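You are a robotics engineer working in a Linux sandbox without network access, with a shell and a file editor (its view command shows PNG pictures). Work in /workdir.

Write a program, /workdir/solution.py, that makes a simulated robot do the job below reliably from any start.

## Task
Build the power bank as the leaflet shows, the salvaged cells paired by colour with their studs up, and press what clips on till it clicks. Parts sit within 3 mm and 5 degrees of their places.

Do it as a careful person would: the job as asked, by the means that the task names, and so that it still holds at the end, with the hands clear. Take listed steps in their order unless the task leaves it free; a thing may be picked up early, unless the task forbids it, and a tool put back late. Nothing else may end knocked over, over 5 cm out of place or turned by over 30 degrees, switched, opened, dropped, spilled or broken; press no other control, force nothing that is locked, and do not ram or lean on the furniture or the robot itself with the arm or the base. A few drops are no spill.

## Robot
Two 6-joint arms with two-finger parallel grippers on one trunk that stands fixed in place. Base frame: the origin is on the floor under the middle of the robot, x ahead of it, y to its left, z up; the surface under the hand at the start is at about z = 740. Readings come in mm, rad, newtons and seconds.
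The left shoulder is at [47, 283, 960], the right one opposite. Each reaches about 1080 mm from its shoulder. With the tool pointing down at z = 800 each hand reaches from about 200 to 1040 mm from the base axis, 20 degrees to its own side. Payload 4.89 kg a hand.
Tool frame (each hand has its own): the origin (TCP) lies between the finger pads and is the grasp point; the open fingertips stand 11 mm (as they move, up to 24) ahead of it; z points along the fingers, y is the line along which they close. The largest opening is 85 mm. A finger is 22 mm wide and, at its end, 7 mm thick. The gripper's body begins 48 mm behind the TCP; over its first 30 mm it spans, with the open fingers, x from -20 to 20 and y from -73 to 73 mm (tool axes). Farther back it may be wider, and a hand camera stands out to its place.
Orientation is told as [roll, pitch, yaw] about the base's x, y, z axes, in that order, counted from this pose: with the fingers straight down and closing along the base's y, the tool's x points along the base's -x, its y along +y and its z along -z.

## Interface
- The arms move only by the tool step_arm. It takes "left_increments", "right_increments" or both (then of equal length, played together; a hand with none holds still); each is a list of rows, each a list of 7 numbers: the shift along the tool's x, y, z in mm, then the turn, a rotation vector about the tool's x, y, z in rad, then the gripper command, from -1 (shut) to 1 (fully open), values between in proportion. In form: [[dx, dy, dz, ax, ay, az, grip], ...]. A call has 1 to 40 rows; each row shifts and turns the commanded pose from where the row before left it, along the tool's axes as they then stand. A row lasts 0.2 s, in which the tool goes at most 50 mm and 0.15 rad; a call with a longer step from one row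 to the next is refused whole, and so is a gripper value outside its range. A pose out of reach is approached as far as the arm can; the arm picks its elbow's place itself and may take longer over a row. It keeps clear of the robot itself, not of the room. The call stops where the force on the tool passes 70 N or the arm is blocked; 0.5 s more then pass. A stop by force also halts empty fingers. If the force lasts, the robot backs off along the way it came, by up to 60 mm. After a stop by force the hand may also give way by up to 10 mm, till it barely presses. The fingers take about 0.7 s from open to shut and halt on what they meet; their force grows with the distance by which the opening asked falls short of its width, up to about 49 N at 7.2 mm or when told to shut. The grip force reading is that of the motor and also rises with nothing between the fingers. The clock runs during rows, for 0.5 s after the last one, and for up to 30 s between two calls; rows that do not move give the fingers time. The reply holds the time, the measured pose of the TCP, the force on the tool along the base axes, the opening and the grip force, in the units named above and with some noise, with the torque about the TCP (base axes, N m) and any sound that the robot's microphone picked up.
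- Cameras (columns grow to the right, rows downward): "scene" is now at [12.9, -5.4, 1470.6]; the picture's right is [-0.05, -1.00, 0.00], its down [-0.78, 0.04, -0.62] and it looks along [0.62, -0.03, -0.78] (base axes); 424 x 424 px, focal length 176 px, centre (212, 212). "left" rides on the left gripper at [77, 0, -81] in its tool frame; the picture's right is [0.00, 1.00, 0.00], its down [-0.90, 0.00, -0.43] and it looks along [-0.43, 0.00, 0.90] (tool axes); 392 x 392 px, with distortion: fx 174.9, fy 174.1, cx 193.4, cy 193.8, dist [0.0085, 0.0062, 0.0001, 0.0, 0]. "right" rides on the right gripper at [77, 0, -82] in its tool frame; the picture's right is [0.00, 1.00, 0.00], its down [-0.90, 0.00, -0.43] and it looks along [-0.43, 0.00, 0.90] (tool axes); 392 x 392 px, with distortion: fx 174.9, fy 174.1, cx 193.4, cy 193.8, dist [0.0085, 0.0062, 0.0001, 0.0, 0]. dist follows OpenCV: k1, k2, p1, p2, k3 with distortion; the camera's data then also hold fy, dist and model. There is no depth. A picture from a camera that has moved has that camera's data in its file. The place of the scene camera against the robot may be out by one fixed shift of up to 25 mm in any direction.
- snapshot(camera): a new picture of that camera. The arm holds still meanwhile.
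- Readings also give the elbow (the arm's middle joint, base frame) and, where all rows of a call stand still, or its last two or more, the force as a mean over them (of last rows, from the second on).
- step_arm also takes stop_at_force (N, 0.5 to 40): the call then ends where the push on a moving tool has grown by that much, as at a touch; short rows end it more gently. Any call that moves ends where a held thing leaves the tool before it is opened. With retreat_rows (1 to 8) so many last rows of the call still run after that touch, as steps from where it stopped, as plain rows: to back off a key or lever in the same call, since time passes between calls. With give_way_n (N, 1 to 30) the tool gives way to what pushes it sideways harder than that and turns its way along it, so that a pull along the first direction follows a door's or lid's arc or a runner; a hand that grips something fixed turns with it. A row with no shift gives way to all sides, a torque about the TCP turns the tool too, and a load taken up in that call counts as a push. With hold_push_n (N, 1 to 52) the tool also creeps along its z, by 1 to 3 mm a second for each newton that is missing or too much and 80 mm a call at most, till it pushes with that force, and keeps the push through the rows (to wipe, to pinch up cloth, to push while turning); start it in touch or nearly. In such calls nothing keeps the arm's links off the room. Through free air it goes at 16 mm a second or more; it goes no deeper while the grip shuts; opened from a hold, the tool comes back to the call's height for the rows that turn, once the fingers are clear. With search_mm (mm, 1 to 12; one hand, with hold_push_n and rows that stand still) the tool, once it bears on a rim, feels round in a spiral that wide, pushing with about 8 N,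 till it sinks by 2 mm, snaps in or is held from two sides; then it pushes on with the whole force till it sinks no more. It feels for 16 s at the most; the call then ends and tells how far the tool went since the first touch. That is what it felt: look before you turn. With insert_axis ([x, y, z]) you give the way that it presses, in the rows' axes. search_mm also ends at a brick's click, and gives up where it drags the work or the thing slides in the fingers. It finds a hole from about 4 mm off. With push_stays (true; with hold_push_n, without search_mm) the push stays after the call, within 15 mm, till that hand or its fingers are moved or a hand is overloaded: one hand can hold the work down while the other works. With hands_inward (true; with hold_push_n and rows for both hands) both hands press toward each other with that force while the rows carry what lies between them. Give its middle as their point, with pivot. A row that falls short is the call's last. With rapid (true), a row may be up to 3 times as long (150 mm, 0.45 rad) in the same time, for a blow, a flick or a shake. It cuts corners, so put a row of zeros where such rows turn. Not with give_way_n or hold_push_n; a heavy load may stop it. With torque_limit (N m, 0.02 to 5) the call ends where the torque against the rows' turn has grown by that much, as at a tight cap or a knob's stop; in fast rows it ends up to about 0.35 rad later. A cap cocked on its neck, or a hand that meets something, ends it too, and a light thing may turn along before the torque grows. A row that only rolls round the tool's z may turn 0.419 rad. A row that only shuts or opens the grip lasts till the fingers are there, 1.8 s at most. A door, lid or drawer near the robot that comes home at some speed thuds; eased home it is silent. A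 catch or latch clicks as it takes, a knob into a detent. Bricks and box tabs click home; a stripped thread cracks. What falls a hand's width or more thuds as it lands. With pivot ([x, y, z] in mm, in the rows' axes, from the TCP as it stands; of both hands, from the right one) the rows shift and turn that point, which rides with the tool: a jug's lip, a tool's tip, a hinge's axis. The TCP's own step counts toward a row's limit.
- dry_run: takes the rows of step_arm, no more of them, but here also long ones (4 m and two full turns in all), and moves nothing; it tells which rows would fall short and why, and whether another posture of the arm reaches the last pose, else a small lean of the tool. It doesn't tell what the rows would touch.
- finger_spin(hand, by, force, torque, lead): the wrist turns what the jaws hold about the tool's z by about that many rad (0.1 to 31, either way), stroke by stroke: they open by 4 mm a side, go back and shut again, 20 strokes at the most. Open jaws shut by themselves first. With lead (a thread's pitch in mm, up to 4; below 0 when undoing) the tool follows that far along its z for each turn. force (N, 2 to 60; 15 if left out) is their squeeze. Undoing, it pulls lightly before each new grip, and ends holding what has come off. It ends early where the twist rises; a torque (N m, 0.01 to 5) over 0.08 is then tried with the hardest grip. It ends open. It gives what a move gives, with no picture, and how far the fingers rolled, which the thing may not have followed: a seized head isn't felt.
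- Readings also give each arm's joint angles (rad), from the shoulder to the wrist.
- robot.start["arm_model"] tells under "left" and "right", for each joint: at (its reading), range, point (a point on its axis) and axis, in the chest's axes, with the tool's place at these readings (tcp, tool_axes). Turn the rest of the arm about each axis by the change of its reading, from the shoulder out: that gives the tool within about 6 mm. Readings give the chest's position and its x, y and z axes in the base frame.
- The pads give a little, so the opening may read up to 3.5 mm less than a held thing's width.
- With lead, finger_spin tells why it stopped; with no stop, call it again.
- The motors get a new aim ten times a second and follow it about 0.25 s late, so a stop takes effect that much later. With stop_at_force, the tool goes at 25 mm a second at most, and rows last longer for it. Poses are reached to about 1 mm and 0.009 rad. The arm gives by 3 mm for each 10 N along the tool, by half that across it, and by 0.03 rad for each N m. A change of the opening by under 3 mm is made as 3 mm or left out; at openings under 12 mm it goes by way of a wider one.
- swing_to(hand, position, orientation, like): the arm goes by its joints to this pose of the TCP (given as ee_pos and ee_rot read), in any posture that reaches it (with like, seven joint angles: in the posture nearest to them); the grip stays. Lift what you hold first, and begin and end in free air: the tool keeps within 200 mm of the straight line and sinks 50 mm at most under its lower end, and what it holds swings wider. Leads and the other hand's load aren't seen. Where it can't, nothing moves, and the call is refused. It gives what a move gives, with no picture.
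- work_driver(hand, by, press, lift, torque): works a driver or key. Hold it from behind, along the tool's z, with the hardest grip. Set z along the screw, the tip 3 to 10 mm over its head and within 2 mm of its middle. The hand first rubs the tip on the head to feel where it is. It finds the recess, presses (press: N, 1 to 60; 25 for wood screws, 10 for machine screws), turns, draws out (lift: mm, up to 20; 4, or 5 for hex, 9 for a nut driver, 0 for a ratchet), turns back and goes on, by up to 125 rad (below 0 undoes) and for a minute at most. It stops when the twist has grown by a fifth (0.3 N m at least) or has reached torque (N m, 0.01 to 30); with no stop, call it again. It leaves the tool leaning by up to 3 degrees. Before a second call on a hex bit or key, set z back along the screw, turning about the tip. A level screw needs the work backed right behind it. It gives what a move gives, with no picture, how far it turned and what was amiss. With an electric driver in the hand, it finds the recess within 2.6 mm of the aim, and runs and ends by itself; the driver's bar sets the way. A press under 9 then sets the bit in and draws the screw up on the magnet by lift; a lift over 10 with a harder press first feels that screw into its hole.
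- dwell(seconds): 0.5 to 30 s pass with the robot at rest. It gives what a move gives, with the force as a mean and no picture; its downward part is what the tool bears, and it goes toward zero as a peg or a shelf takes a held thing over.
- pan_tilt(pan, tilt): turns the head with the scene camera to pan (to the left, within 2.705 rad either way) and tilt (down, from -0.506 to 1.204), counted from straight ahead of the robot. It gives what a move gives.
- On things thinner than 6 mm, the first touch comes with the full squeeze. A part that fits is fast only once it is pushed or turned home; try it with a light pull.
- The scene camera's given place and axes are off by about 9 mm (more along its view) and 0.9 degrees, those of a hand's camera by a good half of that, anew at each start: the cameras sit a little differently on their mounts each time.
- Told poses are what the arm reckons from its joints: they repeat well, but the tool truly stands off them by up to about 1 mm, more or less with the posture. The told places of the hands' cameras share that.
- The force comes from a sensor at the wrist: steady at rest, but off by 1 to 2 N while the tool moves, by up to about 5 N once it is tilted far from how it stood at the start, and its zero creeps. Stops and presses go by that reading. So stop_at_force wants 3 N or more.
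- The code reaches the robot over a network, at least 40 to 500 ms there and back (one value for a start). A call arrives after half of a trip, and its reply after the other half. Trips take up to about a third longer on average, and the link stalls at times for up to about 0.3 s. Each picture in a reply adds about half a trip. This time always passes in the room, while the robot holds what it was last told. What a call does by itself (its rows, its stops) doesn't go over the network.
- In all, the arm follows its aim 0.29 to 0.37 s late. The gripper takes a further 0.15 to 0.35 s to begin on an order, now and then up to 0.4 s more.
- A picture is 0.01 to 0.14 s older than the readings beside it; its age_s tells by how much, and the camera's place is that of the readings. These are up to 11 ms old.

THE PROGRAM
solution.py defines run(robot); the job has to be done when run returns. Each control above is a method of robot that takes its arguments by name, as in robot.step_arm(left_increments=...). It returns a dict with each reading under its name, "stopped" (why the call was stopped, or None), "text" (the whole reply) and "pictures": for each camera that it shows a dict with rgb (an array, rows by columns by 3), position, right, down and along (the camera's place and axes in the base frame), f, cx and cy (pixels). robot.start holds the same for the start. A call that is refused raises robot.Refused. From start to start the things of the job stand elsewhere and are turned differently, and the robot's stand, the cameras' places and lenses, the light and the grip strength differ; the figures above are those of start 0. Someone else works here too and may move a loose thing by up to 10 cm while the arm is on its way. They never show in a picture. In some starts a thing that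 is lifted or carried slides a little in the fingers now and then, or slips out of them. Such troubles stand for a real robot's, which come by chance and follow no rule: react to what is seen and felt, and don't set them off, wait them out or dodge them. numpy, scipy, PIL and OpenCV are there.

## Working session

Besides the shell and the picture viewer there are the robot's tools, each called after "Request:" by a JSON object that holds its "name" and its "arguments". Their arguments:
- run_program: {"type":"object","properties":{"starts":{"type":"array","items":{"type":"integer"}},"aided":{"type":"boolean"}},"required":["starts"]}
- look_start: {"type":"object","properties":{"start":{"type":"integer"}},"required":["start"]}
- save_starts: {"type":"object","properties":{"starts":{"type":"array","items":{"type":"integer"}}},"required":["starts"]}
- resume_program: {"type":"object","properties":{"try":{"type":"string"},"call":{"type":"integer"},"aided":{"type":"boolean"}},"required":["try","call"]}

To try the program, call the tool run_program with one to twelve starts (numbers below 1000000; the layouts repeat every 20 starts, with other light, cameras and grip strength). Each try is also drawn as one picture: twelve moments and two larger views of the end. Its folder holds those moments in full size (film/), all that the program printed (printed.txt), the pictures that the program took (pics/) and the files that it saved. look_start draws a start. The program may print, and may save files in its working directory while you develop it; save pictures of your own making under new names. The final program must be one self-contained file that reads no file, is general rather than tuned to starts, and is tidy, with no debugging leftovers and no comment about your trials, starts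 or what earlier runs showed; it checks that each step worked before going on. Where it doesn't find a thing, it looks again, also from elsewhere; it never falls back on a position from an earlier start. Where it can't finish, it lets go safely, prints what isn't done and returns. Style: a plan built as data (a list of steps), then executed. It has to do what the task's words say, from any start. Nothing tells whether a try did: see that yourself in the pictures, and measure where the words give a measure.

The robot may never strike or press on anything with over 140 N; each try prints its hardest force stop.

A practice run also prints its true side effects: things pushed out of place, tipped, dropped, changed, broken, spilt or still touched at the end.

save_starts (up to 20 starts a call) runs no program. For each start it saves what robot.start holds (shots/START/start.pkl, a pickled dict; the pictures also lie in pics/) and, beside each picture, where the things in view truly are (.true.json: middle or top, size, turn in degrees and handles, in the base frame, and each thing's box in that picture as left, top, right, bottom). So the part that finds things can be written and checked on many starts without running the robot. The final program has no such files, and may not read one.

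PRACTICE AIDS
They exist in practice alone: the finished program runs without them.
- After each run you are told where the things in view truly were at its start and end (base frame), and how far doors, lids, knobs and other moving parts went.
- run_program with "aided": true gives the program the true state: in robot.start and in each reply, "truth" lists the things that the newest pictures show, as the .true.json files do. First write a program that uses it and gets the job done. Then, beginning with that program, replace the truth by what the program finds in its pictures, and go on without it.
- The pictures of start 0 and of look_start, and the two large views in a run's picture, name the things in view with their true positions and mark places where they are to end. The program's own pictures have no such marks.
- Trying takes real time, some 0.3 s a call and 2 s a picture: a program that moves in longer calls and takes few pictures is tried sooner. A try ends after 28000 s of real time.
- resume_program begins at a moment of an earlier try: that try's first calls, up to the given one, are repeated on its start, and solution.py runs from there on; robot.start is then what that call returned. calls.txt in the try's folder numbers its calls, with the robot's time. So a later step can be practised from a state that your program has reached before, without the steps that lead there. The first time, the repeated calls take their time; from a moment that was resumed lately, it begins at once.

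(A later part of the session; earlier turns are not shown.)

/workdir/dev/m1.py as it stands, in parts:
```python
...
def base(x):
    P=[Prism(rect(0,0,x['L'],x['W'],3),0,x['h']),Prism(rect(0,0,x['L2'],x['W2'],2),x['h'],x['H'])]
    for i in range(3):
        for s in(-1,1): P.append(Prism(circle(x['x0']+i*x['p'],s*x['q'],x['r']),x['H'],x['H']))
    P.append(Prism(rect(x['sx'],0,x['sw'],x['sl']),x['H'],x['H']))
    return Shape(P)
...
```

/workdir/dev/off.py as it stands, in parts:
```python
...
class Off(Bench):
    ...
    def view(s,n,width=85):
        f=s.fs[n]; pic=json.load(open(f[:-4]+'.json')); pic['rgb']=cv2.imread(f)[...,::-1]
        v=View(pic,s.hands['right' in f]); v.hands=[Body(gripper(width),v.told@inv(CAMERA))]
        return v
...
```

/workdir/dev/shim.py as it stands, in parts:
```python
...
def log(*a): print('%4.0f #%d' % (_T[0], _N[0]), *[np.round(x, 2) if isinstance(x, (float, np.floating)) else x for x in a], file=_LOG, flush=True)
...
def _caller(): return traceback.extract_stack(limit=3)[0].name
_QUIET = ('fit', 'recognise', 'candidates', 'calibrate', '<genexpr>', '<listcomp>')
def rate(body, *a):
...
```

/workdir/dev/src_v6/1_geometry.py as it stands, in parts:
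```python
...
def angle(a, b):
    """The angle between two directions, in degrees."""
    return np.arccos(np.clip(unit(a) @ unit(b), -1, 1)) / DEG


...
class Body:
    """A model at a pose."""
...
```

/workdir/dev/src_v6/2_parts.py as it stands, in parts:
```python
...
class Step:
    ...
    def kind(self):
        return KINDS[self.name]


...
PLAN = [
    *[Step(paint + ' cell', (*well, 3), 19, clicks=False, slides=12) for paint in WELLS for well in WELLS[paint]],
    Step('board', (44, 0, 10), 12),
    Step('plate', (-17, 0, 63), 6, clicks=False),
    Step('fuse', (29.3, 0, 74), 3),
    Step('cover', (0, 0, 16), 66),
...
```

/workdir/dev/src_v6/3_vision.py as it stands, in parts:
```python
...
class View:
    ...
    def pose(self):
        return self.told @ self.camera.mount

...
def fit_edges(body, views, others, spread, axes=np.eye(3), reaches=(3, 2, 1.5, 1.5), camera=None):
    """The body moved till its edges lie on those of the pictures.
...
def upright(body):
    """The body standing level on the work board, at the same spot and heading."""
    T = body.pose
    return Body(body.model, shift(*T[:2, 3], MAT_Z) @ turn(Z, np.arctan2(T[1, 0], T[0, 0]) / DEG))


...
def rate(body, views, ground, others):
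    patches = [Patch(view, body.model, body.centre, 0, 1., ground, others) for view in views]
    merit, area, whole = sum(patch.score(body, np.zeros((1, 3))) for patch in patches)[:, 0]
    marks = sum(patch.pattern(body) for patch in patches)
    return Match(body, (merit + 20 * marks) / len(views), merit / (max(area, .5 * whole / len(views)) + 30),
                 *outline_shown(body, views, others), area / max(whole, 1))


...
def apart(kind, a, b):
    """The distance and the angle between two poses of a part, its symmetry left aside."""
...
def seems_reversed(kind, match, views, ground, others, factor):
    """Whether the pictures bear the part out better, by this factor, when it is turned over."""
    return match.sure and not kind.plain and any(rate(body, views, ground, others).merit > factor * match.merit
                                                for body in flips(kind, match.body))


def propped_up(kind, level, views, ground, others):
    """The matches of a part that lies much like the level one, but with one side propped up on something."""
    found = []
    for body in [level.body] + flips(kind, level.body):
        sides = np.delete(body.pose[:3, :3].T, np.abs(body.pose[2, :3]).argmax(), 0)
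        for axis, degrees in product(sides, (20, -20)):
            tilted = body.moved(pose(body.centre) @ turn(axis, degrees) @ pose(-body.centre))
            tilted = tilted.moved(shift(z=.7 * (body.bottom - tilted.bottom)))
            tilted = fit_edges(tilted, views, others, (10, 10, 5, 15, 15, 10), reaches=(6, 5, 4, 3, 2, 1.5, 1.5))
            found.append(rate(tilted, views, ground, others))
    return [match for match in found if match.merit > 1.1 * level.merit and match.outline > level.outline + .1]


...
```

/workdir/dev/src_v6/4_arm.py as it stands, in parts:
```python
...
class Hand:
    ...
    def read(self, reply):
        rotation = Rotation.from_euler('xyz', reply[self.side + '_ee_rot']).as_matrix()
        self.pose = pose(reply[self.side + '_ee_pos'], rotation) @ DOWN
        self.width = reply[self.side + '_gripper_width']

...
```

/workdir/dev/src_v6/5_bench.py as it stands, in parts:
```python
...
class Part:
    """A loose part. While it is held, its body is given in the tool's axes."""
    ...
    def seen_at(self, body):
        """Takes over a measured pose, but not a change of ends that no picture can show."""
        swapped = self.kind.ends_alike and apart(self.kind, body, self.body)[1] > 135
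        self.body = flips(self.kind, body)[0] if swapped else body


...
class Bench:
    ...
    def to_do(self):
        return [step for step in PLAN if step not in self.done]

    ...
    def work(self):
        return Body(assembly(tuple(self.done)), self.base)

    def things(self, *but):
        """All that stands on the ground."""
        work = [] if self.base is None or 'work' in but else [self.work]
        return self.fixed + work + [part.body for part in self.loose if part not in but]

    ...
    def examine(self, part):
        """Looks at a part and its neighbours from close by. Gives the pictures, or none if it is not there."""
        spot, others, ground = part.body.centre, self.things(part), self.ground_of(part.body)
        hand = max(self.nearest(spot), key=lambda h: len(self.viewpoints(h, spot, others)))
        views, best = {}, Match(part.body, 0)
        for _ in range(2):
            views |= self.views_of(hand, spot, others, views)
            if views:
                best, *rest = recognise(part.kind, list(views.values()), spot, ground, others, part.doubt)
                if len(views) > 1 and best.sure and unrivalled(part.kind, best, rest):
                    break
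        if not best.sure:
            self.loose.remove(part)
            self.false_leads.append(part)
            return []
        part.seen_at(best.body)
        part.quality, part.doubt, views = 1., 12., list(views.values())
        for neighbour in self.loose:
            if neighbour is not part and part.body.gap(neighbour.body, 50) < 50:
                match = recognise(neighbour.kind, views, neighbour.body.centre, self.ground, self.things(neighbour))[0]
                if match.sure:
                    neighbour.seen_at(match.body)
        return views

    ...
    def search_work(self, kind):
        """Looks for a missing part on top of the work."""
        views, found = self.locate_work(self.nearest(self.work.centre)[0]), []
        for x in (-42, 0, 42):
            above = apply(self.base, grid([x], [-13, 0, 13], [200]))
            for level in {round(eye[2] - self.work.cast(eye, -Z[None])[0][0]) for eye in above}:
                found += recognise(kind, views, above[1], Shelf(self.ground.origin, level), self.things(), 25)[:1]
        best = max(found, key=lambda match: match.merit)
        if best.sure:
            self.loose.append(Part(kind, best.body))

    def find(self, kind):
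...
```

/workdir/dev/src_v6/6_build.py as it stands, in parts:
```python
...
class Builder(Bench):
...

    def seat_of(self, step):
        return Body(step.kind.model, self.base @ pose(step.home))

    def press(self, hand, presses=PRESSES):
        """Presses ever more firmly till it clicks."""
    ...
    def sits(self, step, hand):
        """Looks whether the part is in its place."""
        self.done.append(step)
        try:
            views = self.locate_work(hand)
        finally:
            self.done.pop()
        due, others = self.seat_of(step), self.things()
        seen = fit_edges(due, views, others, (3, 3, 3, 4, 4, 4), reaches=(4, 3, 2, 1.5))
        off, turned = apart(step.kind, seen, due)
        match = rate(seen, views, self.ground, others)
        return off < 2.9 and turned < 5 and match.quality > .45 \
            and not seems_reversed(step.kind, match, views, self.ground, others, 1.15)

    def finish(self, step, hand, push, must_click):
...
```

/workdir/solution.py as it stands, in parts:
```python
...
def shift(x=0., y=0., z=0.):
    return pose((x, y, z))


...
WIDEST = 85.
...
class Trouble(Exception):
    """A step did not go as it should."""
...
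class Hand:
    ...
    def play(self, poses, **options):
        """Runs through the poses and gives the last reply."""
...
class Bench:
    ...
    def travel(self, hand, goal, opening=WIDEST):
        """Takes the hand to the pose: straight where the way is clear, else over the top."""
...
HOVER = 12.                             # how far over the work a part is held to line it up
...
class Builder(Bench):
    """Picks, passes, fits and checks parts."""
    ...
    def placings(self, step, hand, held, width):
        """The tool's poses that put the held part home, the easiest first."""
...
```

```bash
cd /workdir; cat dev/ed.py; python3 - <<'E'
def sub(f,a,b):
    s=open(f).read(); assert s.count(a)==1,(f,a,s.count(a)); open(f,'w').write(s.replace(a,b))
sub('src/3_vision.py','''def propped_up(''','''def confirmed(kind, due, views, ground, others):
    """The part as the pictures show it, if they do so at about the pose that is due."""
    match = rate(fit_edges(due, views, others, (3, 3, 3, 4, 4, 4), reaches=(4, 3, 2, 1.5)), views, ground, others)
    return match.body if match.quality > .45 and not seems_reversed(kind, match, views, ground, others, 1.15) else None


def propped_up(''')
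sub('src/5_bench.py','''        if not best.sure:
            self.loose.remove(part)
            self.false_leads.append(part)
            return []
        part.seen_at(best.body)
        part.quality, part.doubt, views = 1., 12., list(views.values())
''','''        views, body = list(views.values()), best.body if best.sure else None
        if views and not body and ground is not self.ground:
            body = confirmed(part.kind, part.body, views, ground, others)
        if not body:
            self.loose.remove(part)
            self.false_leads.append(part)
            return []
        part.seen_at(body)
        part.quality, part.doubt = 1., 12.
''')
sub('src/5_bench.py','''        """Looks for a missing part on top of the work."""''','''        """Looks for the missing next part on top of the work and in its own place."""''')
sub('src/5_bench.py','''        if best.sure:
            self.loose.append(Part(kind, best.body))
''','''        body = confirmed(kind, self.seat_of(self.to_do[0]), views, self.ground, self.things())
        if best.sure or body:
            self.loose.append(Part(kind, best.body if best.sure else body))
''')
sub('src/5_bench.py','''    def things(self, *but):''','''    def seat_of(self, step):
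        return Body(step.kind.model, self.base @ pose(step.home))

    def things(self, *but):''')
sub('src/6_build.py','''    def seat_of(self, step):
        return Body(step.kind.model, self.base @ pose(step.home))

''','')
sub('src/6_build.py','''        due, others = self.seat_of(step), self.things()
        seen = fit_edges(due, views, others, (3, 3, 3, 4, 4, 4), reaches=(4, 3, 2, 1.5))
        off, turned = apart(step.kind, seen, due)
        match = rate(seen, views, self.ground, others)
        return off < 2.9 and turned < 5 and match.quality > .45 \\
            and not seems_reversed(step.kind, match, views, self.ground, others, 1.15)
''','''        due = self.seat_of(step)
        seen = confirmed(step.kind, due, views, self.ground, self.things())
        return seen is not None and np.less(apart(step.kind, seen, due), (2.9, 5)).all()
''')
E
grep -n "__len__\|__bool__" src/*.py
cat > /tmp/t2.py <<'E'
exec(open('/workdir/dev/off.py').read())
import warnings; warnings.simplefilter('ignore')
# quality of the seat hypothesis while the seat is still empty / once it is filled
for run,xy in (('031_start1908',(599,0)),('031_start1503',(649,-50)),('031_start1705',(649,-50)),('031_start2019',(599,0))):
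    B=Off(run,xy); ns=sorted(B.fs)[16:]
    pairs=[]
    for a,b in zip(ns,ns[1:]):
        va,vb=B.view(a),B.view(b)
        def at(v):
            c=B.base[:3,3]+[0,0,40]; d=c-v.eye; return abs(v.pose[2,2]+.79)<.05 and angle(d,v.pose[:3,2])<9 and 150<np.linalg.norm(d)<270
        if va.camera is vb.camera and at(va) and at(vb) and b-a<4 and (not pairs or pairs[-1][1]!=a): pairs.append((a,b))
    done=0; out=[]
    for a,b in pairs[:22]:
        if done>=len(PLAN): break
        views=[B.view(a),B.view(b)]; B.done=PLAN[:done]
        w=fit_edges(B.work,views,[],(5,5,.4,.02,.02,3),reaches=(5,4,3,2,1.5,1.5))
        def q(k):
            B.done=PLAN[:k]; due=B.seat_of(PLAN[k]); o=B.things()
            return rate(fit_edges(due,views,o,(3,3,3,4,4,4),reaches=(4,3,2,1.5)),views,B.ground,o).quality
        if done<9 or rate(w,views,B.ground,[]).outline>.6: B.base=upright(w).pose if rate(w,views,B.ground,[]).outline>.7 else B.base
        x=q(done); s='%s %.2f'%(PLAN[done].name[:5],x)
        if x>.45:
            done+=1; s+='*'
            if done<len(PLAN): s+=' (next %.2f)'%q(done)
        out.append(s)
    print(run,'; '.join(out))
E
python3 /tmp/t2.py
```

```text
def sub(path, old, new, count=1):
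    path='/workdir/'+path; s = open(path).read()
    assert s.count(old) >= 1, (path, old)
    open(path, 'w').write(s.replace(old, new, count))
def between(path, a, b, new):
    path='/workdir/'+path; s = open(path).read(); i = s.index(a); j = s.index(b, i) if b else len(s)
    open(path, 'w').write(s[:i] + new + s[j:])
G,P,V,A,B,U=['src/'+f for f in ('1_geometry.py','2_parts.py','3_vision.py','4_arm.py','5_bench.py','6_build.py')]
031_start1908 green -0.19; green 0.65* (next -0.06); green 0.74* (next -0.09); pink  -0.10; pink  0.70* (next -0.07); pink  0.80* (next -0.16); blue  0.62* (next -0.08); blue  -0.12; blue  -0.03; blue  -0.03; blue  0.69* (next -0.10); board 0.61* (next -0.16); plate -0.16; plate -0.15; plate -0.18; plate -0.16; plate -0.17; plate -0.16; plate -0.17; plate -0.18; plate -0.16; plate -0.17
031_start1503 green 0.63* (next -0.04); green 0.70* (next -0.08); pink  0.69* (next -0.02); pink  0.77* (next -0.09); blue  0.55* (next -0.02); blue  0.69* (next -0.03); board 0.62* (next -0.18); plate 0.78* (next 0.02); fuse 0.77* (next -0.10); cover 0.93* (next -0.08); displ -0.06; displ 0.68* (next 0.23); butto 0.67* (next 0.12); lens 0.87* (next -0.23); handl -0.22; handl 0.61*
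031_start1705 green 0.68* (next -0.01); green 0.73* (next -0.14); pink  0.73* (next -0.05); pink  0.80* (next -0.12); blue  0.67* (next -0.03); blue  0.74* (next -0.03); board 0.55* (next -0.17); plate 0.90* (next -0.02); fuse 0.76* (next -0.05); cover 0.96* (next -0.09); displ -0.07; displ 0.74* (next 0.24); butto 0.25; butto 0.71* (next 0.06); lens 0.10; lens 0.88* (next -0.22); handl -0.27; handl 0.64*
031_start2019 green 0.68* (next -0.03); green 0.69* (next -0.13); pink  0.67* (next -0.05); pink  0.79* (next -0.18); blue  0.58* (next -0.13); blue  0.71* (next -0.05); board 0.62* (next -0.20); plate 0.77* (next 0.05); fuse 0.76* (next -0.16); cover -0.11; cover 0.94* (next -0.09); displ 0.72* (next 0.23); butto 0.23; butto 0.65* (next 0.17); lens 0.10; lens 0.85* (next -0.24); handl -0.25; handl 0.62*
```

```bash
cd /workdir; cat > dev/drop.py <<'E'


# ======== dev: let parts fall over the work
_line_up = Builder.line_up
_plan = {}
def _dropping(self, step, hand, located=False):
    if 'rng' not in _plan:
        rng = _plan['rng'] = np.random.default_rng(int(abs(self.robot.start['left_ee_pos'][0] * 10 + self.base[0, 3] * 1000)))
        steps = [PLAN[rng.integers(6)]] + PLAN[6:]
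        _plan['steps'] = [steps[k] for k in rng.permutation(9)[:4]]
        print('drops:', [s.name for s in PLAN if s in _plan['steps']])
    if step in _plan['steps']:
        rng = _plan['rng']; _plan['steps'].remove(step)
        goal = self.placings(step, hand, hand.held.body.pose, hand.held.grasp.width)[0]
        off = rng.normal(0, 1, 3) * (0.5, 0.5, 0) if rng.random() < .6 else rng.normal(0, 1, 3) * (6, 6, 0) + (0, 0, rng.uniform(0, 15))
        self.travel(hand, pose(off) @ shift(z=step.entry + HOVER) @ goal)
        log('DROP', step.name, off); print('drop', step.name, off)
        hand.opening = min(WIDEST, hand.width + 7)
        hand.play([hand.pose] * 3)
        raise Trouble('let fall')
    return _line_up(self, step, hand, located)
Builder.line_up = _dropping
E
sed -i "s/_QUIET = ('fit',/_QUIET = ('fit', 'propped_up',/" dev/shim.py
./fk | tail -3; ./mk dev; cat dev/drop.py >> solution.py; python3 -m py_compile solution.py
```

```text
17 15 calls 266 rows 2265 pics 113 4s shift_aside:cover
18 15 calls 256 rows 2186 pics 110 4s 
19 15 calls 282 rows 2372 pics 120 10s shift_aside:board | shift_aside:display
1838 solution.py
```

Request:
{"name": "run_program", "arguments": {"starts": [60,62,63,65,67,68,71,74,75,78], "aided": true}}

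```text
start 60: the program ran to its end; ended at 1866 s after 777 calls; force stops 0; side effects: none; picture: runs/032_start60/film.png
truly, at the start (base frame, mm): green round cell middle [577.0, 244.0, 778.0], turned -47.0 degrees; green round cell middle [669.0, 119.0, 778.0], turned -23.0 degrees; pink round cell middle [600.0, 283.0, 778.0], turned -109.0 degrees; pink round cell middle [559.0, 160.0, 778.0], turned -90.0 degrees; blue round cell middle [672.0, 259.0, 778.0], turned -100.0 degrees; blue round cell middle [630.0, 192.0, 778.0], turned 39.0 degrees; white contact plate middle [764.0, 276.0, 751.0], turned -118.0 degrees; blue power board middle [640.0, -108.0, 755.0], turned -158.0 degrees; red fuse link middle [423.0, 119.0, 744.0], turned -153.0 degrees; orange power bank cover middle [666.0, -279.0, 775.0], turned -14.0 degrees; charge display middle [760.0, -99.0, 750.0], turned -19.0 degrees; green power button middle [768.0, 192.0, 751.0], turned 176.0 degrees; white torch lens middle [791.0, -45.0, 753.0], turned -24.0 degrees; black carrying handle middle [552.0, -186.0, 752.0], turned 27.0 degrees; power bank base middle [649.0, 0.0, 757.0], turned -90.0 degrees; beige work board middle [759.0, 0.0, 747.0], turned -90.0 degrees
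truly, at the end (base frame, mm): orange power bank cover middle [651.0, -1.0, 798.0], turned -90.0 degrees; charge display middle [638.0, 33.0, 837.0], turned -90.0 degrees; green power button middle [638.0, -7.0, 837.0], turned 164.0 degrees; white torch lens middle [638.0, -41.0, 839.0], turned -11.0 degrees; black carrying handle middle [668.0, -1.0, 843.0], turned 90.0 degrees; black barrel plug middle [458.0, -504.0, 745.0], turned -90.0 degrees; black barrel plug middle [458.0, -556.0, 745.0], turned -90.0 degrees; black lead middle [352.0, -530.0, 742.0]; blue slim plug middle [457.0, -620.0, 744.0], turned -90.0 degrees; blue lead middle [352.0, -646.0, 742.0]; blue wide plug middle [458.0, -672.0, 744.0], turned -90.0 degrees; red slim plug middle [457.0, -736.0, 744.0], turned -90.0 degrees
drops: ['board', 'fuse', 'button', 'lens']
drop board [6.4 5.2 8.4]
board: the board slipped out of the fingers
drop fuse [ 0.7  0.7 -0. ]
fuse: the fuse slipped out of the fingers
drop button [-0.2  0.4  0. ]
button: the button slipped out of the fingers
button: the button did not click
button: the fingers did not close on the button
lens: the lens slipped out of the fingers
The power bank is built.

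start 62: the program ran to its end; ended at 1506 s after 657 calls; force stops 0; side effects: none; picture: runs/032_start62/film.png
truly, at the start (base frame, mm): green round cell middle [509.0, 115.0, 778.0], turned -90.0 degrees; green round cell middle [640.0, 8.0, 778.0], turned 93.0 degrees; pink round cell middle [559.0, 200.0, 778.0], turned -32.0 degrees; pink round cell middle [509.0, 60.0, 778.0], turned -90.0 degrees; blue round cell middle [680.0, 160.0, 778.0], turned -55.0 degrees; blue round cell middle [574.0, 96.0, 778.0], turned 118.0 degrees; white contact plate middle [714.0, 90.0, 751.0], turned -90.0 degrees; blue power board middle [543.0, -224.0, 755.0], turned -48.0 degrees; red fuse link middle [440.0, 19.0, 747.0], turned -114.0 degrees; orange power bank cover middle [691.0, -363.0, 775.0], turned 7.0 degrees; charge display middle [470.0, -156.0, 750.0], turned 179.0 degrees; green power button middle [441.0, -97.0, 745.0], turned 134.0 degrees; white torch lens middle [551.0, -284.0, 753.0], turned -16.0 degrees; black carrying handle middle [694.0, -171.0, 752.0], turned 88.0 degrees; power bank base middle [599.0, -100.0, 757.0], turned -90.0 degrees; beige work board middle [709.0, -100.0, 747.0], turned -90.0 degrees
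truly, at the end (base frame, mm): orange power bank cover middle [601.0, -98.0, 798.0], turned -91.0 degrees; charge display middle [588.0, -64.0, 837.0], turned -91.0 degrees; green power button middle [587.0, -104.0, 837.0], turned 100.0 degrees; white torch lens middle [587.0, -138.0, 839.0], turned 9.0 degrees; black carrying handle middle [618.0, -98.0, 843.0], turned -91.0 degrees; black barrel plug middle [408.0, -604.0, 745.0], turned -90.0 degrees; black barrel plug middle [408.0, -656.0, 745.0], turned -90.0 degrees; black lead middle [302.0, -630.0, 742.0]; blue slim plug middle [407.0, -720.0, 744.0], turned -90.0 degrees; blue wide plug middle [408.0, -772.0, 744.0], turned -90.0 degrees; blue lead middle [302.0, -746.0, 742.0]
drops: ['pink cell', 'display', 'lens', 'handle']
drop pink cell [ 3.3 -4.9  9.4]
pink cell: the pink cell slipped out of the fingers
pink cell: the fingers cannot get at the pink cell
pink cell: the fingers cannot get at the pink cell
pink cell: the fingers cannot get at the pink cell
drop display [-0.4 -0.3  0. ]
display: the display slipped out of the fingers
drop lens [ 0.5 -0.1 -0. ]
lens: the lens slipped out of the fingers
drop handle [-3.2 -9.2  4.1]
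handle: the handle slipped out of the fingers
The power bank is built.

start 63: the program ran to its end; ended at 2919 s after 1407 calls; force stops 0; side effects: none; picture: runs/032_start63/film.png
truly, at the start (base frame, mm): green round cell middle [582.0, 163.0, 778.0], turned 70.0 degrees; green round cell middle [676.0, 40.0, 778.0], turned -26.0 degrees; pink round cell middle [605.0, 238.0, 778.0], turned -141.0 degrees; pink round cell middle [561.0, 49.0, 778.0], turned -90.0 degrees; blue round cell middle [667.0, 193.0, 778.0], turned -15.0 degrees; blue round cell middle [597.0, 106.0, 778.0], turned -16.0 degrees; white contact plate middle [693.0, 297.0, 751.0], turned -127.0 degrees; blue power board middle [720.0, -133.0, 755.0], turned -34.0 degrees; red fuse link middle [523.0, 86.0, 750.0], turned 77.0 degrees; orange power bank cover middle [761.0, -314.0, 775.0], turned 104.0 degrees; charge display middle [517.0, -291.0, 750.0], turned -148.0 degrees; green power button middle [549.0, -60.0, 751.0], turned -90.0 degrees; white torch lens middle [573.0, -162.0, 753.0], turned 82.0 degrees; black carrying handle middle [646.0, -294.0, 752.0], turned -170.0 degrees; power bank base middle [649.0, -50.0, 757.0], turned -90.0 degrees; beige work board middle [759.0, -50.0, 747.0], turned -90.0 degrees
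truly, at the end (base frame, mm): green round cell middle [636.0, -6.0, 781.0], turned 70.0 degrees; green round cell middle [663.0, -6.0, 781.0], turned -39.0 degrees; pink round cell middle [636.0, -33.0, 781.0], turned -165.0 degrees; pink round cell middle [663.0, -33.0, 781.0], turned -123.0 degrees; blue round cell middle [636.0, -60.0, 781.0], turned -39.0 degrees; blue round cell middle [663.0, -60.0, 781.0], turned -43.0 degrees; white contact plate middle [693.0, 297.0, 751.0], turned -127.0 degrees; blue power board middle [649.0, -85.0, 796.0], turned -90.0 degrees; red fuse link middle [523.0, 86.0, 750.0], turned 77.0 degrees; orange power bank cover middle [761.0, -314.0, 775.0], turned 104.0 degrees; charge display middle [517.0, -291.0, 750.0], turned -148.0 degrees; green power button middle [549.0, -60.0, 751.0], turned -90.0 degrees; white torch lens middle [573.0, -162.0, 753.0], turned 82.0 degrees; black carrying handle middle [646.0, -294.0, 752.0], turned -170.0 degrees; black barrel plug middle [458.0, -554.0, 745.0], turned -90.0 degrees; black barrel plug middle [458.0, -606.0, 745.0], turned -90.0 degrees
drops: ['pink cell', 'board', 'cover', 'lens']
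drop pink cell [0.2 0.2 0. ]
pink cell: the pink cell slipped out of the fingers
board: the board slipped out of the fingers
solution.py:1790: UserWarning: Gimbal lock detected. Setting third angle to zero since it is not possible to uniquely determine all angles.
  if after: after(self, r, *a, **k)
drop board [-3.9 -6.6 11.1]
board: the board slipped out of the fingers
board: the board is not to be found
board: the board is not to be found
board: the board is not to be found
board: the board is not to be found
board: the board is not to be found
board: the board is not to be found
board: the board is not to be found
board: the board is not to be found
Not done: board, plate, fuse, cover, display, button, lens, handle

start 65: the program ran to its end; ended at 1164 s after 558 calls; force stops 0; side effects: none; picture: runs/032_start65/film.png
truly, at the start (base frame, mm): green round cell middle [559.0, 165.0, 778.0], turned -90.0 degrees; green round cell middle [713.0, 16.0, 778.0], turned -113.0 degrees; pink round cell middle [672.0, 197.0, 778.0], turned 112.0 degrees; pink round cell middle [622.0, 147.0, 778.0], turned -8.0 degrees; blue round cell middle [711.0, 173.0, 778.0], turned 37.0 degrees; blue round cell middle [654.0, 63.0, 778.0], turned 29.0 degrees; white contact plate middle [755.0, 93.0, 751.0], turned 168.0 degrees; blue power board middle [529.0, -233.0, 755.0], turned -4.0 degrees; red fuse link middle [430.0, -26.0, 744.0], turned 112.0 degrees; orange power bank cover middle [747.0, -174.0, 775.0], turned 88.0 degrees; charge display middle [768.0, -324.0, 750.0], turned -114.0 degrees; green power button middle [744.0, 215.0, 751.0], turned -124.0 degrees; white torch lens middle [627.0, -141.0, 753.0], turned -95.0 degrees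; black carrying handle middle [561.0, -348.0, 752.0], turned 103.0 degrees; power bank base middle [649.0, -50.0, 757.0], turned -90.0 degrees; leaflet middle [918.0, -50.0, 879.0], turned -90.0 degrees
truly, at the end (base frame, mm): orange power bank cover middle [652.0, -50.0, 798.0], turned -89.0 degrees; charge display middle [639.0, -17.0, 837.0], turned -89.0 degrees; green power button middle [639.0, -57.0, 837.0], turned -146.0 degrees; white torch lens middle [640.0, -91.0, 839.0], turned -152.0 degrees; black carrying handle middle [669.0, -50.0, 843.0], turned 91.0 degrees; black barrel plug middle [458.0, -554.0, 745.0], turned -90.0 degrees; black barrel plug middle [458.0, -606.0, 745.0], turned -90.0 degrees; black lead middle [352.0, -580.0, 742.0]; blue slim plug middle [457.0, -670.0, 744.0], turned -90.0 degrees; blue lead middle [353.0, -696.0, 742.0]; blue wide plug middle [458.0, -722.0, 744.0], turned -90.0 degrees; red slim plug middle [457.0, -786.0, 744.0], turned -90.0 degrees
drops: ['plate', 'fuse', 'display', 'button']
drop plate [-0.3  0.3  0. ]
plate: the plate slipped out of the fingers
drop fuse [ 0.3 -0.2  0. ]
fuse: the fuse slipped out of the fingers
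drop display [ 0.6 10.9  6.4]
display: the display slipped out of the fingers
drop button [-0.2 -0.5  0. ]
button: the button slipped out of the fingers
The power bank is built.

start 67: the program ran to its end; ended at 2188 s after 1137 calls; force stops 0; side effects: none; picture: runs/032_start67/film.png
truly, at the start (base frame, mm): green round cell middle [593.0, 332.0, 778.0], turned -159.0 degrees; green round cell middle [653.0, 211.0, 778.0], turned 9.0 degrees; pink round cell middle [619.0, 370.0, 778.0], turned -90.0 degrees; pink round cell middle [595.0, 295.0, 778.0], turned 93.0 degrees; blue round cell middle [667.0, 339.0, 778.0], turned -147.0 degrees; blue round cell middle [614.0, 215.0, 778.0], turned -115.0 degrees; white contact plate middle [767.0, 383.0, 751.0], turned 52.0 degrees; blue power board middle [501.0, -45.0, 752.0], turned -144.0 degrees; red fuse link middle [535.0, 280.0, 750.0], turned 149.0 degrees; orange power bank cover middle [751.0, -49.0, 775.0], turned -106.0 degrees; charge display middle [571.0, -12.0, 750.0], turned -138.0 degrees; green power button middle [758.0, 313.0, 751.0], turned 142.0 degrees; white torch lens middle [559.0, -211.0, 753.0], turned 25.0 degrees; black carrying handle middle [668.0, -172.0, 752.0], turned 69.0 degrees; power bank base middle [649.0, 100.0, 757.0], turned -90.0 degrees; beige work board middle [759.0, 100.0, 747.0], turned -90.0 degrees
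truly, at the end (base frame, mm): orange power bank cover middle [650.0, 100.0, 800.0], turned -90.0 degrees; charge display middle [571.0, -12.0, 750.0], turned -138.0 degrees; green power button middle [758.0, 313.0, 751.0], turned 142.0 degrees; white torch lens middle [559.0, -211.0, 753.0], turned 25.0 degrees; black carrying handle middle [668.0, -172.0, 752.0], turned 69.0 degrees; black barrel plug middle [458.0, -456.0, 745.0], turned -90.0 degrees; blue slim plug middle [457.0, -520.0, 744.0], turned -90.0 degrees; black barrel plug middle [458.0, -404.0, 745.0], turned -90.0 degrees; blue wide plug middle [458.0, -572.0, 744.0], turned -90.0 degrees; black lead middle [352.0, -430.0, 742.0]; blue lead middle [352.0, -546.0, 742.0]; red slim plug middle [457.0, -636.0, 744.0], turned -90.0 degrees
drops: ['cover', 'display', 'button', 'handle']
blue cell: the blue cell slipped out of the fingers
board: the board slipped out of the fingers
drop cover [ 0.3 -0.4  0. ]
cover: the cover slipped out of the fingers
cover: the base is not to be found
cover: the base is not to be found
cover: the base is not to be found
cover: the base is not to be found
cover: the base is not to be found
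cover: the base is not to be found
cover: the base is not to be found
cover: the base is not to be found
cover: the base is not to be found
Not done: cover, display, button, lens, handle

start 68: the program ran to its end; ended at 1239 s after 619 calls; force stops 0; side effects: none; picture: runs/032_start68/film.png
truly, at the start (base frame, mm): green round cell middle [537.0, 204.0, 778.0], turned -69.0 degrees; green round cell middle [661.0, 127.0, 778.0], turned 50.0 degrees; pink round cell middle [582.0, 352.0, 772.0], turned -107.0 degrees; pink round cell middle [509.0, 160.0, 778.0], turned -90.0 degrees; blue round cell middle [716.0, 249.0, 778.0], turned -179.0 degrees; blue round cell middle [570.0, 132.0, 778.0], turned 13.0 degrees; white contact plate middle [472.0, 301.0, 751.0], turned 66.0 degrees; blue power board middle [459.0, -157.0, 755.0], turned -124.0 degrees; red fuse link middle [464.0, 55.0, 750.0], turned 57.0 degrees; orange power bank cover middle [459.0, -278.0, 775.0], turned 0.0 degrees; charge display middle [701.0, -272.0, 750.0], turned -69.0 degrees; green power button middle [659.0, -44.0, 751.0], turned 27.0 degrees; white torch lens middle [717.0, -140.0, 753.0], turned 91.0 degrees; black carrying handle middle [459.0, -229.0, 752.0], turned 0.0 degrees; power bank base middle [599.0, 0.0, 757.0], turned -90.0 degrees; leaflet middle [868.0, 0.0, 879.0], turned -90.0 degrees
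truly, at the end (base frame, mm): orange power bank cover middle [602.0, 0.0, 798.0], turned -90.0 degrees; black carrying handle middle [619.0, 0.0, 843.0], turned 90.0 degrees; black barrel plug middle [408.0, -504.0, 745.0], turned -90.0 degrees; black barrel plug middle [408.0, -556.0, 745.0], turned -90.0 degrees; black lead middle [302.0, -530.0, 742.0]; blue slim plug middle [407.0, -620.0, 744.0], turned -90.0 degrees; blue wide plug middle [408.0, -672.0, 744.0], turned -90.0 degrees; blue lead middle [302.0, -646.0, 742.0]; red slim plug middle [407.0, -736.0, 744.0], turned -90.0 degrees
drops: ['board', 'plate', 'fuse', 'lens']
drop board [-0.2 -0.5 -0. ]
board: the board slipped out of the fingers
plate: the plate slipped out of the fingers
drop fuse [1.4 1.4 1.7]
fuse: the fuse slipped out of the fingers
drop lens [ 2.6 -0.6 11.6]
lens: the lens slipped out of the fingers
lens: the lens slipped out of the fingers
lens: the lens is not between the fingers
The power bank is built.

start 71: the program ran to its end; ended at 2184 s after 1117 calls; force stops 0; side effects: none; picture: runs/032_start71/film.png
truly, at the start (base frame, mm): green round cell middle [509.0, 215.0, 778.0], turned -90.0 degrees; green round cell middle [683.0, 89.0, 778.0], turned 55.0 degrees; pink round cell middle [617.0, 259.0, 778.0], turned 37.0 degrees; pink round cell middle [523.0, 124.0, 778.0], turned -79.0 degrees; blue round cell middle [665.0, 221.0, 778.0], turned 3.0 degrees; blue round cell middle [609.0, 120.0, 778.0], turned -176.0 degrees; white contact plate middle [705.0, -46.0, 751.0], turned 171.0 degrees; blue power board middle [459.0, -128.0, 752.0], turned 162.0 degrees; red fuse link middle [485.0, 271.0, 750.0], turned -165.0 degrees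; orange power bank cover middle [736.0, -262.0, 775.0], turned -178.0 degrees; charge display middle [694.0, -126.0, 750.0], turned 17.0 degrees; green power button middle [660.0, 290.0, 751.0], turned -84.0 degrees; white torch lens middle [457.0, -58.0, 753.0], turned 33.0 degrees; black carrying handle middle [458.0, -227.0, 752.0], turned -156.0 degrees; black barrel plug middle [408.0, -504.0, 745.0], turned -90.0 degrees; power bank base middle [599.0, 0.0, 757.0], turned -90.0 degrees
truly, at the end (base frame, mm): orange power bank cover middle [602.0, -8.0, 802.0], turned -90.0 degrees; charge display middle [694.0, -126.0, 750.0], turned 17.0 degrees; green power button middle [660.0, 290.0, 751.0], turned -84.0 degrees; white torch lens middle [457.0, -58.0, 753.0], turned 33.0 degrees; black carrying handle middle [458.0, -227.0, 752.0], turned -156.0 degrees; black barrel plug middle [408.0, -504.0, 745.0], turned -90.0 degrees; black barrel plug middle [408.0, -556.0, 745.0], turned -90.0 degrees; black lead middle [302.0, -530.0, 742.0]; blue slim plug middle [407.0, -620.0, 744.0], turned -90.0 degrees; blue wide plug middle [408.0, -672.0, 744.0], turned -90.0 degrees; blue lead middle [303.0, -646.0, 742.0]; red slim plug middle [407.0, -736.0, 744.0], turned -90.0 degrees
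drops: ['cover', 'display', 'button', 'lens']
fuse: the fuse does not sit in its place
drop cover [-0.5 -0.6  0. ]
cover: the cover slipped out of the fingers
cover: the base is not to be found
cover: the base is not to be found
cover: the base is not to be found
cover: the base is not to be found
cover: the base is not to be found
cover: the base is not to be found
cover: the base is not to be found
cover: the base is not to be found
cover: the base is not to be found
Not done: cover, display, button, lens, handle

start 74: the program ran to its end; ended at 2019 s after 1063 calls; force stops 0; side effects: none; picture: runs/032_start74/film.png
truly, at the start (base frame, mm): green round cell middle [509.0, 315.0, 778.0], turned -90.0 degrees; green round cell middle [716.0, 182.0, 778.0], turned -79.0 degrees; pink round cell middle [569.0, 370.0, 778.0], turned -90.0 degrees; pink round cell middle [552.0, 210.0, 778.0], turned -48.0 degrees; blue round cell middle [638.0, 281.0, 778.0], turned -109.0 degrees; blue round cell middle [605.0, 198.0, 778.0], turned 63.0 degrees; white contact plate middle [704.0, 245.0, 751.0], turned 93.0 degrees; blue power board middle [442.0, 13.0, 753.0], turned 176.0 degrees; red fuse link middle [466.0, 200.0, 750.0], turned 147.0 degrees; orange power bank cover middle [647.0, -72.0, 775.0], turned -176.0 degrees; charge display middle [718.0, 35.0, 750.0], turned -165.0 degrees; green power button middle [509.0, 204.0, 751.0], turned -142.0 degrees; white torch lens middle [573.0, -198.0, 753.0], turned -4.0 degrees; black carrying handle middle [479.0, -183.0, 752.0], turned -125.0 degrees; power bank base middle [599.0, 100.0, 757.0], turned -90.0 degrees; black barrel plug middle [408.0, -404.0, 745.0], turned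 -90.0 degrees
truly, at the end (base frame, mm): orange power bank cover middle [600.0, 100.0, 800.0], turned -90.0 degrees; charge display middle [718.0, 35.0, 750.0], turned -165.0 degrees; green power button middle [509.0, 204.0, 751.0], turned -142.0 degrees; white torch lens middle [573.0, -198.0, 753.0], turned -4.0 degrees; black carrying handle middle [479.0, -183.0, 752.0], turned -125.0 degrees; black barrel plug middle [408.0, -456.0, 745.0], turned -90.0 degrees; blue slim plug middle [407.0, -520.0, 744.0], turned -90.0 degrees; black barrel plug middle [408.0, -404.0, 745.0], turned -90.0 degrees; blue wide plug middle [408.0, -572.0, 744.0], turned -90.0 degrees; black lead middle [302.0, -430.0, 742.0]; blue lead middle [302.0, -546.0, 742.0]; red slim plug middle [407.0, -636.0, 744.0], turned -90.0 degrees
drops: ['blue cell', 'cover', 'display', 'lens']
drop blue cell [-0.1 -0.2  0. ]
blue cell: the blue cell slipped out of the fingers
board: the board slipped out of the fingers
drop cover [ 0.7  0.  -0. ]
cover: the cover slipped out of the fingers
cover: the base is not to be found
cover: the base is not to be found
cover: the base is not to be found
cover: the base is not to be found
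cover: the base is not to be found
cover: the base is not to be found
cover: the base is not to be found
cover: the base is not to be found
cover: the base is not to be found
Not done: cover, display, button, lens, handle

start 75: the program ran to its end; ended at 1235 s after 639 calls; force stops 0; side effects: none; picture: runs/032_start75/film.png
truly, at the start (base frame, mm): green round cell middle [546.0, 162.0, 778.0], turned -100.0 degrees; green round cell middle [618.0, 74.0, 778.0], turned 96.0 degrees; pink round cell middle [569.0, 220.0, 778.0], turned -90.0 degrees; pink round cell middle [509.0, 110.0, 778.0], turned -90.0 degrees; blue round cell middle [593.0, 174.0, 778.0], turned 12.0 degrees; blue round cell middle [569.0, 110.0, 778.0], turned -90.0 degrees; white contact plate middle [473.0, 271.0, 751.0], turned -88.0 degrees; blue power board middle [478.0, -271.0, 755.0], turned 180.0 degrees; red fuse link middle [391.0, 127.0, 744.0], turned 82.0 degrees; orange power bank cover middle [728.0, -353.0, 775.0], turned 179.0 degrees; charge display middle [532.0, -156.0, 750.0], turned -17.0 degrees; green power button middle [716.0, 53.0, 751.0], turned -37.0 degrees; white torch lens middle [698.0, -147.0, 753.0], turned -43.0 degrees; black carrying handle middle [541.0, -343.0, 752.0], turned 30.0 degrees; power bank base middle [599.0, -50.0, 757.0], turned -90.0 degrees; beige work board middle [709.0, -50.0, 747.0], turned -90.0 degrees
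truly, at the end (base frame, mm): orange power bank cover middle [602.0, -51.0, 798.0], turned -90.0 degrees; charge display middle [589.0, -17.0, 837.0], turned -90.0 degrees; green power button middle [589.0, -57.0, 837.0], turned -36.0 degrees; white torch lens middle [590.0, -91.0, 839.0], turned -7.0 degrees; black carrying handle middle [619.0, -51.0, 843.0], turned -90.0 degrees; black barrel plug middle [408.0, -554.0, 745.0], turned -90.0 degrees; black barrel plug middle [408.0, -606.0, 745.0], turned -90.0 degrees; black lead middle [302.0, -580.0, 742.0]; blue slim plug middle [407.0, -670.0, 744.0], turned -90.0 degrees; blue wide plug middle [408.0, -722.0, 744.0], turned -90.0 degrees; blue lead middle [302.0, -696.0, 742.0]; red slim plug middle [407.0, -786.0, 744.0], turned -90.0 degrees
drops: ['fuse', 'display', 'lens', 'handle']
fuse: the fuse is not between the fingers
drop fuse [-0.5 -0.1 -0. ]
fuse: the fuse slipped out of the fingers
drop display [-0.2 -0.3  0. ]
display: the display slipped out of the fingers
drop lens [-5.3 -9.1  8.1]
lens: the lens slipped out of the fingers
drop handle [-2.1  2.9  6.5]
handle: the handle slipped out of the fingers
The power bank is built.

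start 78: the program ran to its end; ended at 1401 s after 620 calls; force stops 0; side effects: none; picture: runs/032_start78/film.png
truly, at the start (base frame, mm): green round cell middle [562.0, 269.0, 778.0], turned 78.0 degrees; green round cell middle [688.0, 106.0, 778.0], turned -14.0 degrees; pink round cell middle [629.0, 331.0, 778.0], turned -139.0 degrees; pink round cell middle [579.0, 175.0, 778.0], turned 148.0 degrees; blue round cell middle [654.0, 230.0, 778.0], turned 105.0 degrees; blue round cell middle [614.0, 198.0, 778.0], turned -86.0 degrees; white contact plate middle [755.0, 314.0, 751.0], turned 10.0 degrees; blue power board middle [733.0, -76.0, 755.0], turned -60.0 degrees; red fuse link middle [508.0, 205.0, 750.0], turned 5.0 degrees; orange power bank cover middle [769.0, -276.0, 775.0], turned 157.0 degrees; charge display middle [507.0, -272.0, 750.0], turned 59.0 degrees; green power button middle [434.0, -22.0, 745.0], turned -138.0 degrees; white torch lens middle [710.0, -124.0, 753.0], turned -154.0 degrees; black carrying handle middle [624.0, -252.0, 752.0], turned 79.0 degrees; power bank base middle [649.0, 0.0, 757.0], turned -90.0 degrees; black barrel plug middle [458.0, -504.0, 745.0], turned -90.0 degrees
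truly, at the end (base frame, mm): orange power bank cover middle [652.0, 0.0, 798.0], turned -90.0 degrees; charge display middle [639.0, 34.0, 837.0], turned -90.0 degrees; black carrying handle middle [669.0, 0.0, 843.0], turned 90.0 degrees; black barrel plug middle [458.0, -504.0, 745.0], turned -90.0 degrees; black barrel plug middle [458.0, -556.0, 745.0], turned -90.0 degrees; black lead middle [352.0, -530.0, 742.0]; blue slim plug middle [457.0, -620.0, 744.0], turned -90.0 degrees; blue lead middle [352.0, -646.0, 742.0]; blue wide plug middle [458.0, -672.0, 744.0], turned -90.0 degrees; red slim plug middle [457.0, -736.0, 744.0], turned -90.0 degrees
drops: ['fuse', 'display', 'lens', 'handle']
drop fuse [-0.1  0.3 -0. ]
fuse: the fuse slipped out of the fingers
drop display [ 0.  -0.4 -0. ]
display: the display slipped out of the fingers
display: the display is not between the fingers
drop lens [-0.9 -0.4 -0. ]
lens: the lens slipped out of the fingers
drop handle [-0.1  0.8  0. ]
handle: the handle slipped out of the fingers
The power bank is built.
```

```bash
cd /workdir; for s in 67 71 74; do echo == $s; grep -A22 "DROP cover" runs/032_start$s/log.txt | cut -c1-210; done
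```

```text
== 67
 703 #384 DROP cover [ 0.3 -0.4  0. ]
 704 #385 !! TROUBLE in play the cover slipped out of the fingers
 704 #385 free_hands
 704 #385 ==== STEP cover 9
 704 #385 examine cover 0 [648.8  99.  797.2] [  0.    0.  -89.5] [([549.0, 1.0, 903.0], -180.0, 46)]
 704 #385 survey
 728 #402 stock 5 han(667,-172|69) dis(570,-12|75) but(757,312|89) len(558,-211|88) cov(652,101|52)
 738 #403 examine cover 0 [652.4 101.8 784.2] [ 0.   1.6 89.8] [([650.0, 100.0, 800.0], -90.0, 0)]
 738 #403 survey
 752 #412 stock 4 han(668,-172|73) dis(572,-12|73) but(757,311|90) len(562,-210|95)
 793 #430 stock 4 han(668,-172|73) dis(572,-12|73) but(757,311|90) len(562,-210|95)
 815 #435    fit locate_work 2 moved [0.2 0.4 0.1] [-0.   0.  -0.6]
 815 #435    rate locate_work merit -9843 share -0.99 outline 0.46 view 1.00
 815 #435    rec base -0.98/0.15 [(-9285, 0), (-9483, 180), (-10700, 180)]
 841 #449    fit locate_work 2 moved [0.4 0.4 0.2] [-0.   0.  -0.4]
 841 #449    rate locate_work merit -9833 share -0.99 outline 0.49 view 1.00
 841 #449    rec base -0.98/0.14 [(-9252, 0), (-9447, 180), (-10665, 180)]
 877 #471    fit locate_work 2 moved [ 0.3  0.5 -0.1] [-0.   0.  -0.5]
 877 #471    rate locate_work merit -9823 share -0.99 outline 0.48 view 1.00
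 877 #471    rec base -0.98/0.16 [(-9308, 0), (-9537, 180), (-10671, 180)]
 893 #480 !! TROUBLE in locate_work the base is not to be found
 893 #480 free_hands
 893 #480 ==== STEP cover 9
== 71
 761 #413 DROP cover [-0.5 -0.6  0. ]
 762 #414 !! TROUBLE in play the cover slipped out of the fingers
 762 #414 free_hands
 762 #414 ==== STEP cover 9
 766 #415 examine cover 0 [602.1  -2.3 797.2] [  0.    0.  -89.4] [([548.0, 1.0, 901.0], -179.0, 47)]
 766 #415 survey
 790 #432 stock 4 han(458,-227|71) dis(695,-126|85) but(660,291|93) len(458,-56|74)
 817 #442 stock 4 han(458,-227|71) dis(695,-126|85) but(660,291|93) len(458,-56|74)
 836 #446    fit locate_work 2 moved [ 1.  -0.5  0. ] [-0.  -0.  -0.4]
 836 #446    rate locate_work merit -9413 share -0.96 outline 0.36 view 1.00
 836 #446    rec base -0.98/0.27 [(-9784, 0), (-9997, 179), (-10721, 180)]
 866 #460    fit locate_work 2 moved [ 0.9 -0.3 -0. ] [-0.  -0.  -0.3]
 866 #460    rate locate_work merit -9422 share -0.95 outline 0.37 view 1.00
 866 #460    rec base -0.98/0.26 [(-9780, 0), (-10001, 179), (-10708, 180)]
 904 #482    fit locate_work 2 moved [ 0.9 -0.5  0. ] [-0.  -0.  -0.3]
 904 #482    rate locate_work merit -9435 share -0.95 outline 0.38 view 1.00
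 904 #482    rec base -0.98/0.27 [(-9735, 0), (-9912, 179), (-10718, 180)]
 923 #492 !! TROUBLE in locate_work the base is not to be found
 923 #492 free_hands
 923 #492 ==== STEP cover 9
 923 #492 survey
 940 #502 stock 4 han(458,-227|71) dis(695,-126|85) but(660,291|93) len(458,-56|74)
 979 #520 stock 4 han(458,-227|71) dis(695,-126|85) but(660,291|93) len(458,-56|74)
== 74
 644 #360 DROP cover [ 0.7  0.  -0. ]
 646 #361 !! TROUBLE in play the cover slipped out of the fingers
 646 #361 free_hands
 646 #361 ==== STEP cover 9
 646 #361 examine cover 0 [598.9  99.4 797.2] [  0.    0.  -89.8] [([551.0, -1.0, 904.0], -179.0, 46)]
 646 #361 survey
 668 #378 stock 4 han(476,-182|75) dis(717,35|83) but(508,204|89) len(572,-197|76)
 697 #388 stock 4 han(476,-182|75) dis(717,35|83) but(508,204|89) len(572,-197|76)
 724 #393    fit locate_work 2 moved [-0.1  0.1  0.3] [-0.   0.  -0.5]
 724 #393    rate locate_work merit -9756 share -0.99 outline 0.51 view 1.00
 724 #393    rec base -0.97/0.16 [(-9364, 0), (-9594, 179), (-10588, 180)]
 749 #407    fit locate_work 2 moved [-0.1  0.1  0.1] [-0.   0.  -0.4]
 749 #407    rate locate_work merit -9685 share -0.99 outline 0.51 view 1.00
 749 #407    rec base -0.97/0.22 [(-9535, 0), (-9624, 179), (-10416, 180)]
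 785 #429    fit locate_work 2 moved [-0.1  0.2  0.1] [-0.   0.  -0.3]
 785 #429    rate locate_work merit -9670 share -0.99 outline 0.51 view 1.00
 785 #429    rec base -0.97/0.16 [(-9329, 0), (-9587, 180), (-10566, 180)]
 800 #438 !! TROUBLE in locate_work the base is not to be found
 800 #438 free_hands
 800 #438 ==== STEP cover 9
 800 #438 survey
 816 #448 stock 4 han(476,-182|75) dis(717,35|83) but(508,204|89) len(572,-197|76)
 848 #466 stock 5 han(476,-182|75) dis(717,35|83) but(508,204|89) len(572,-197|76) cov(598,104|32)
```

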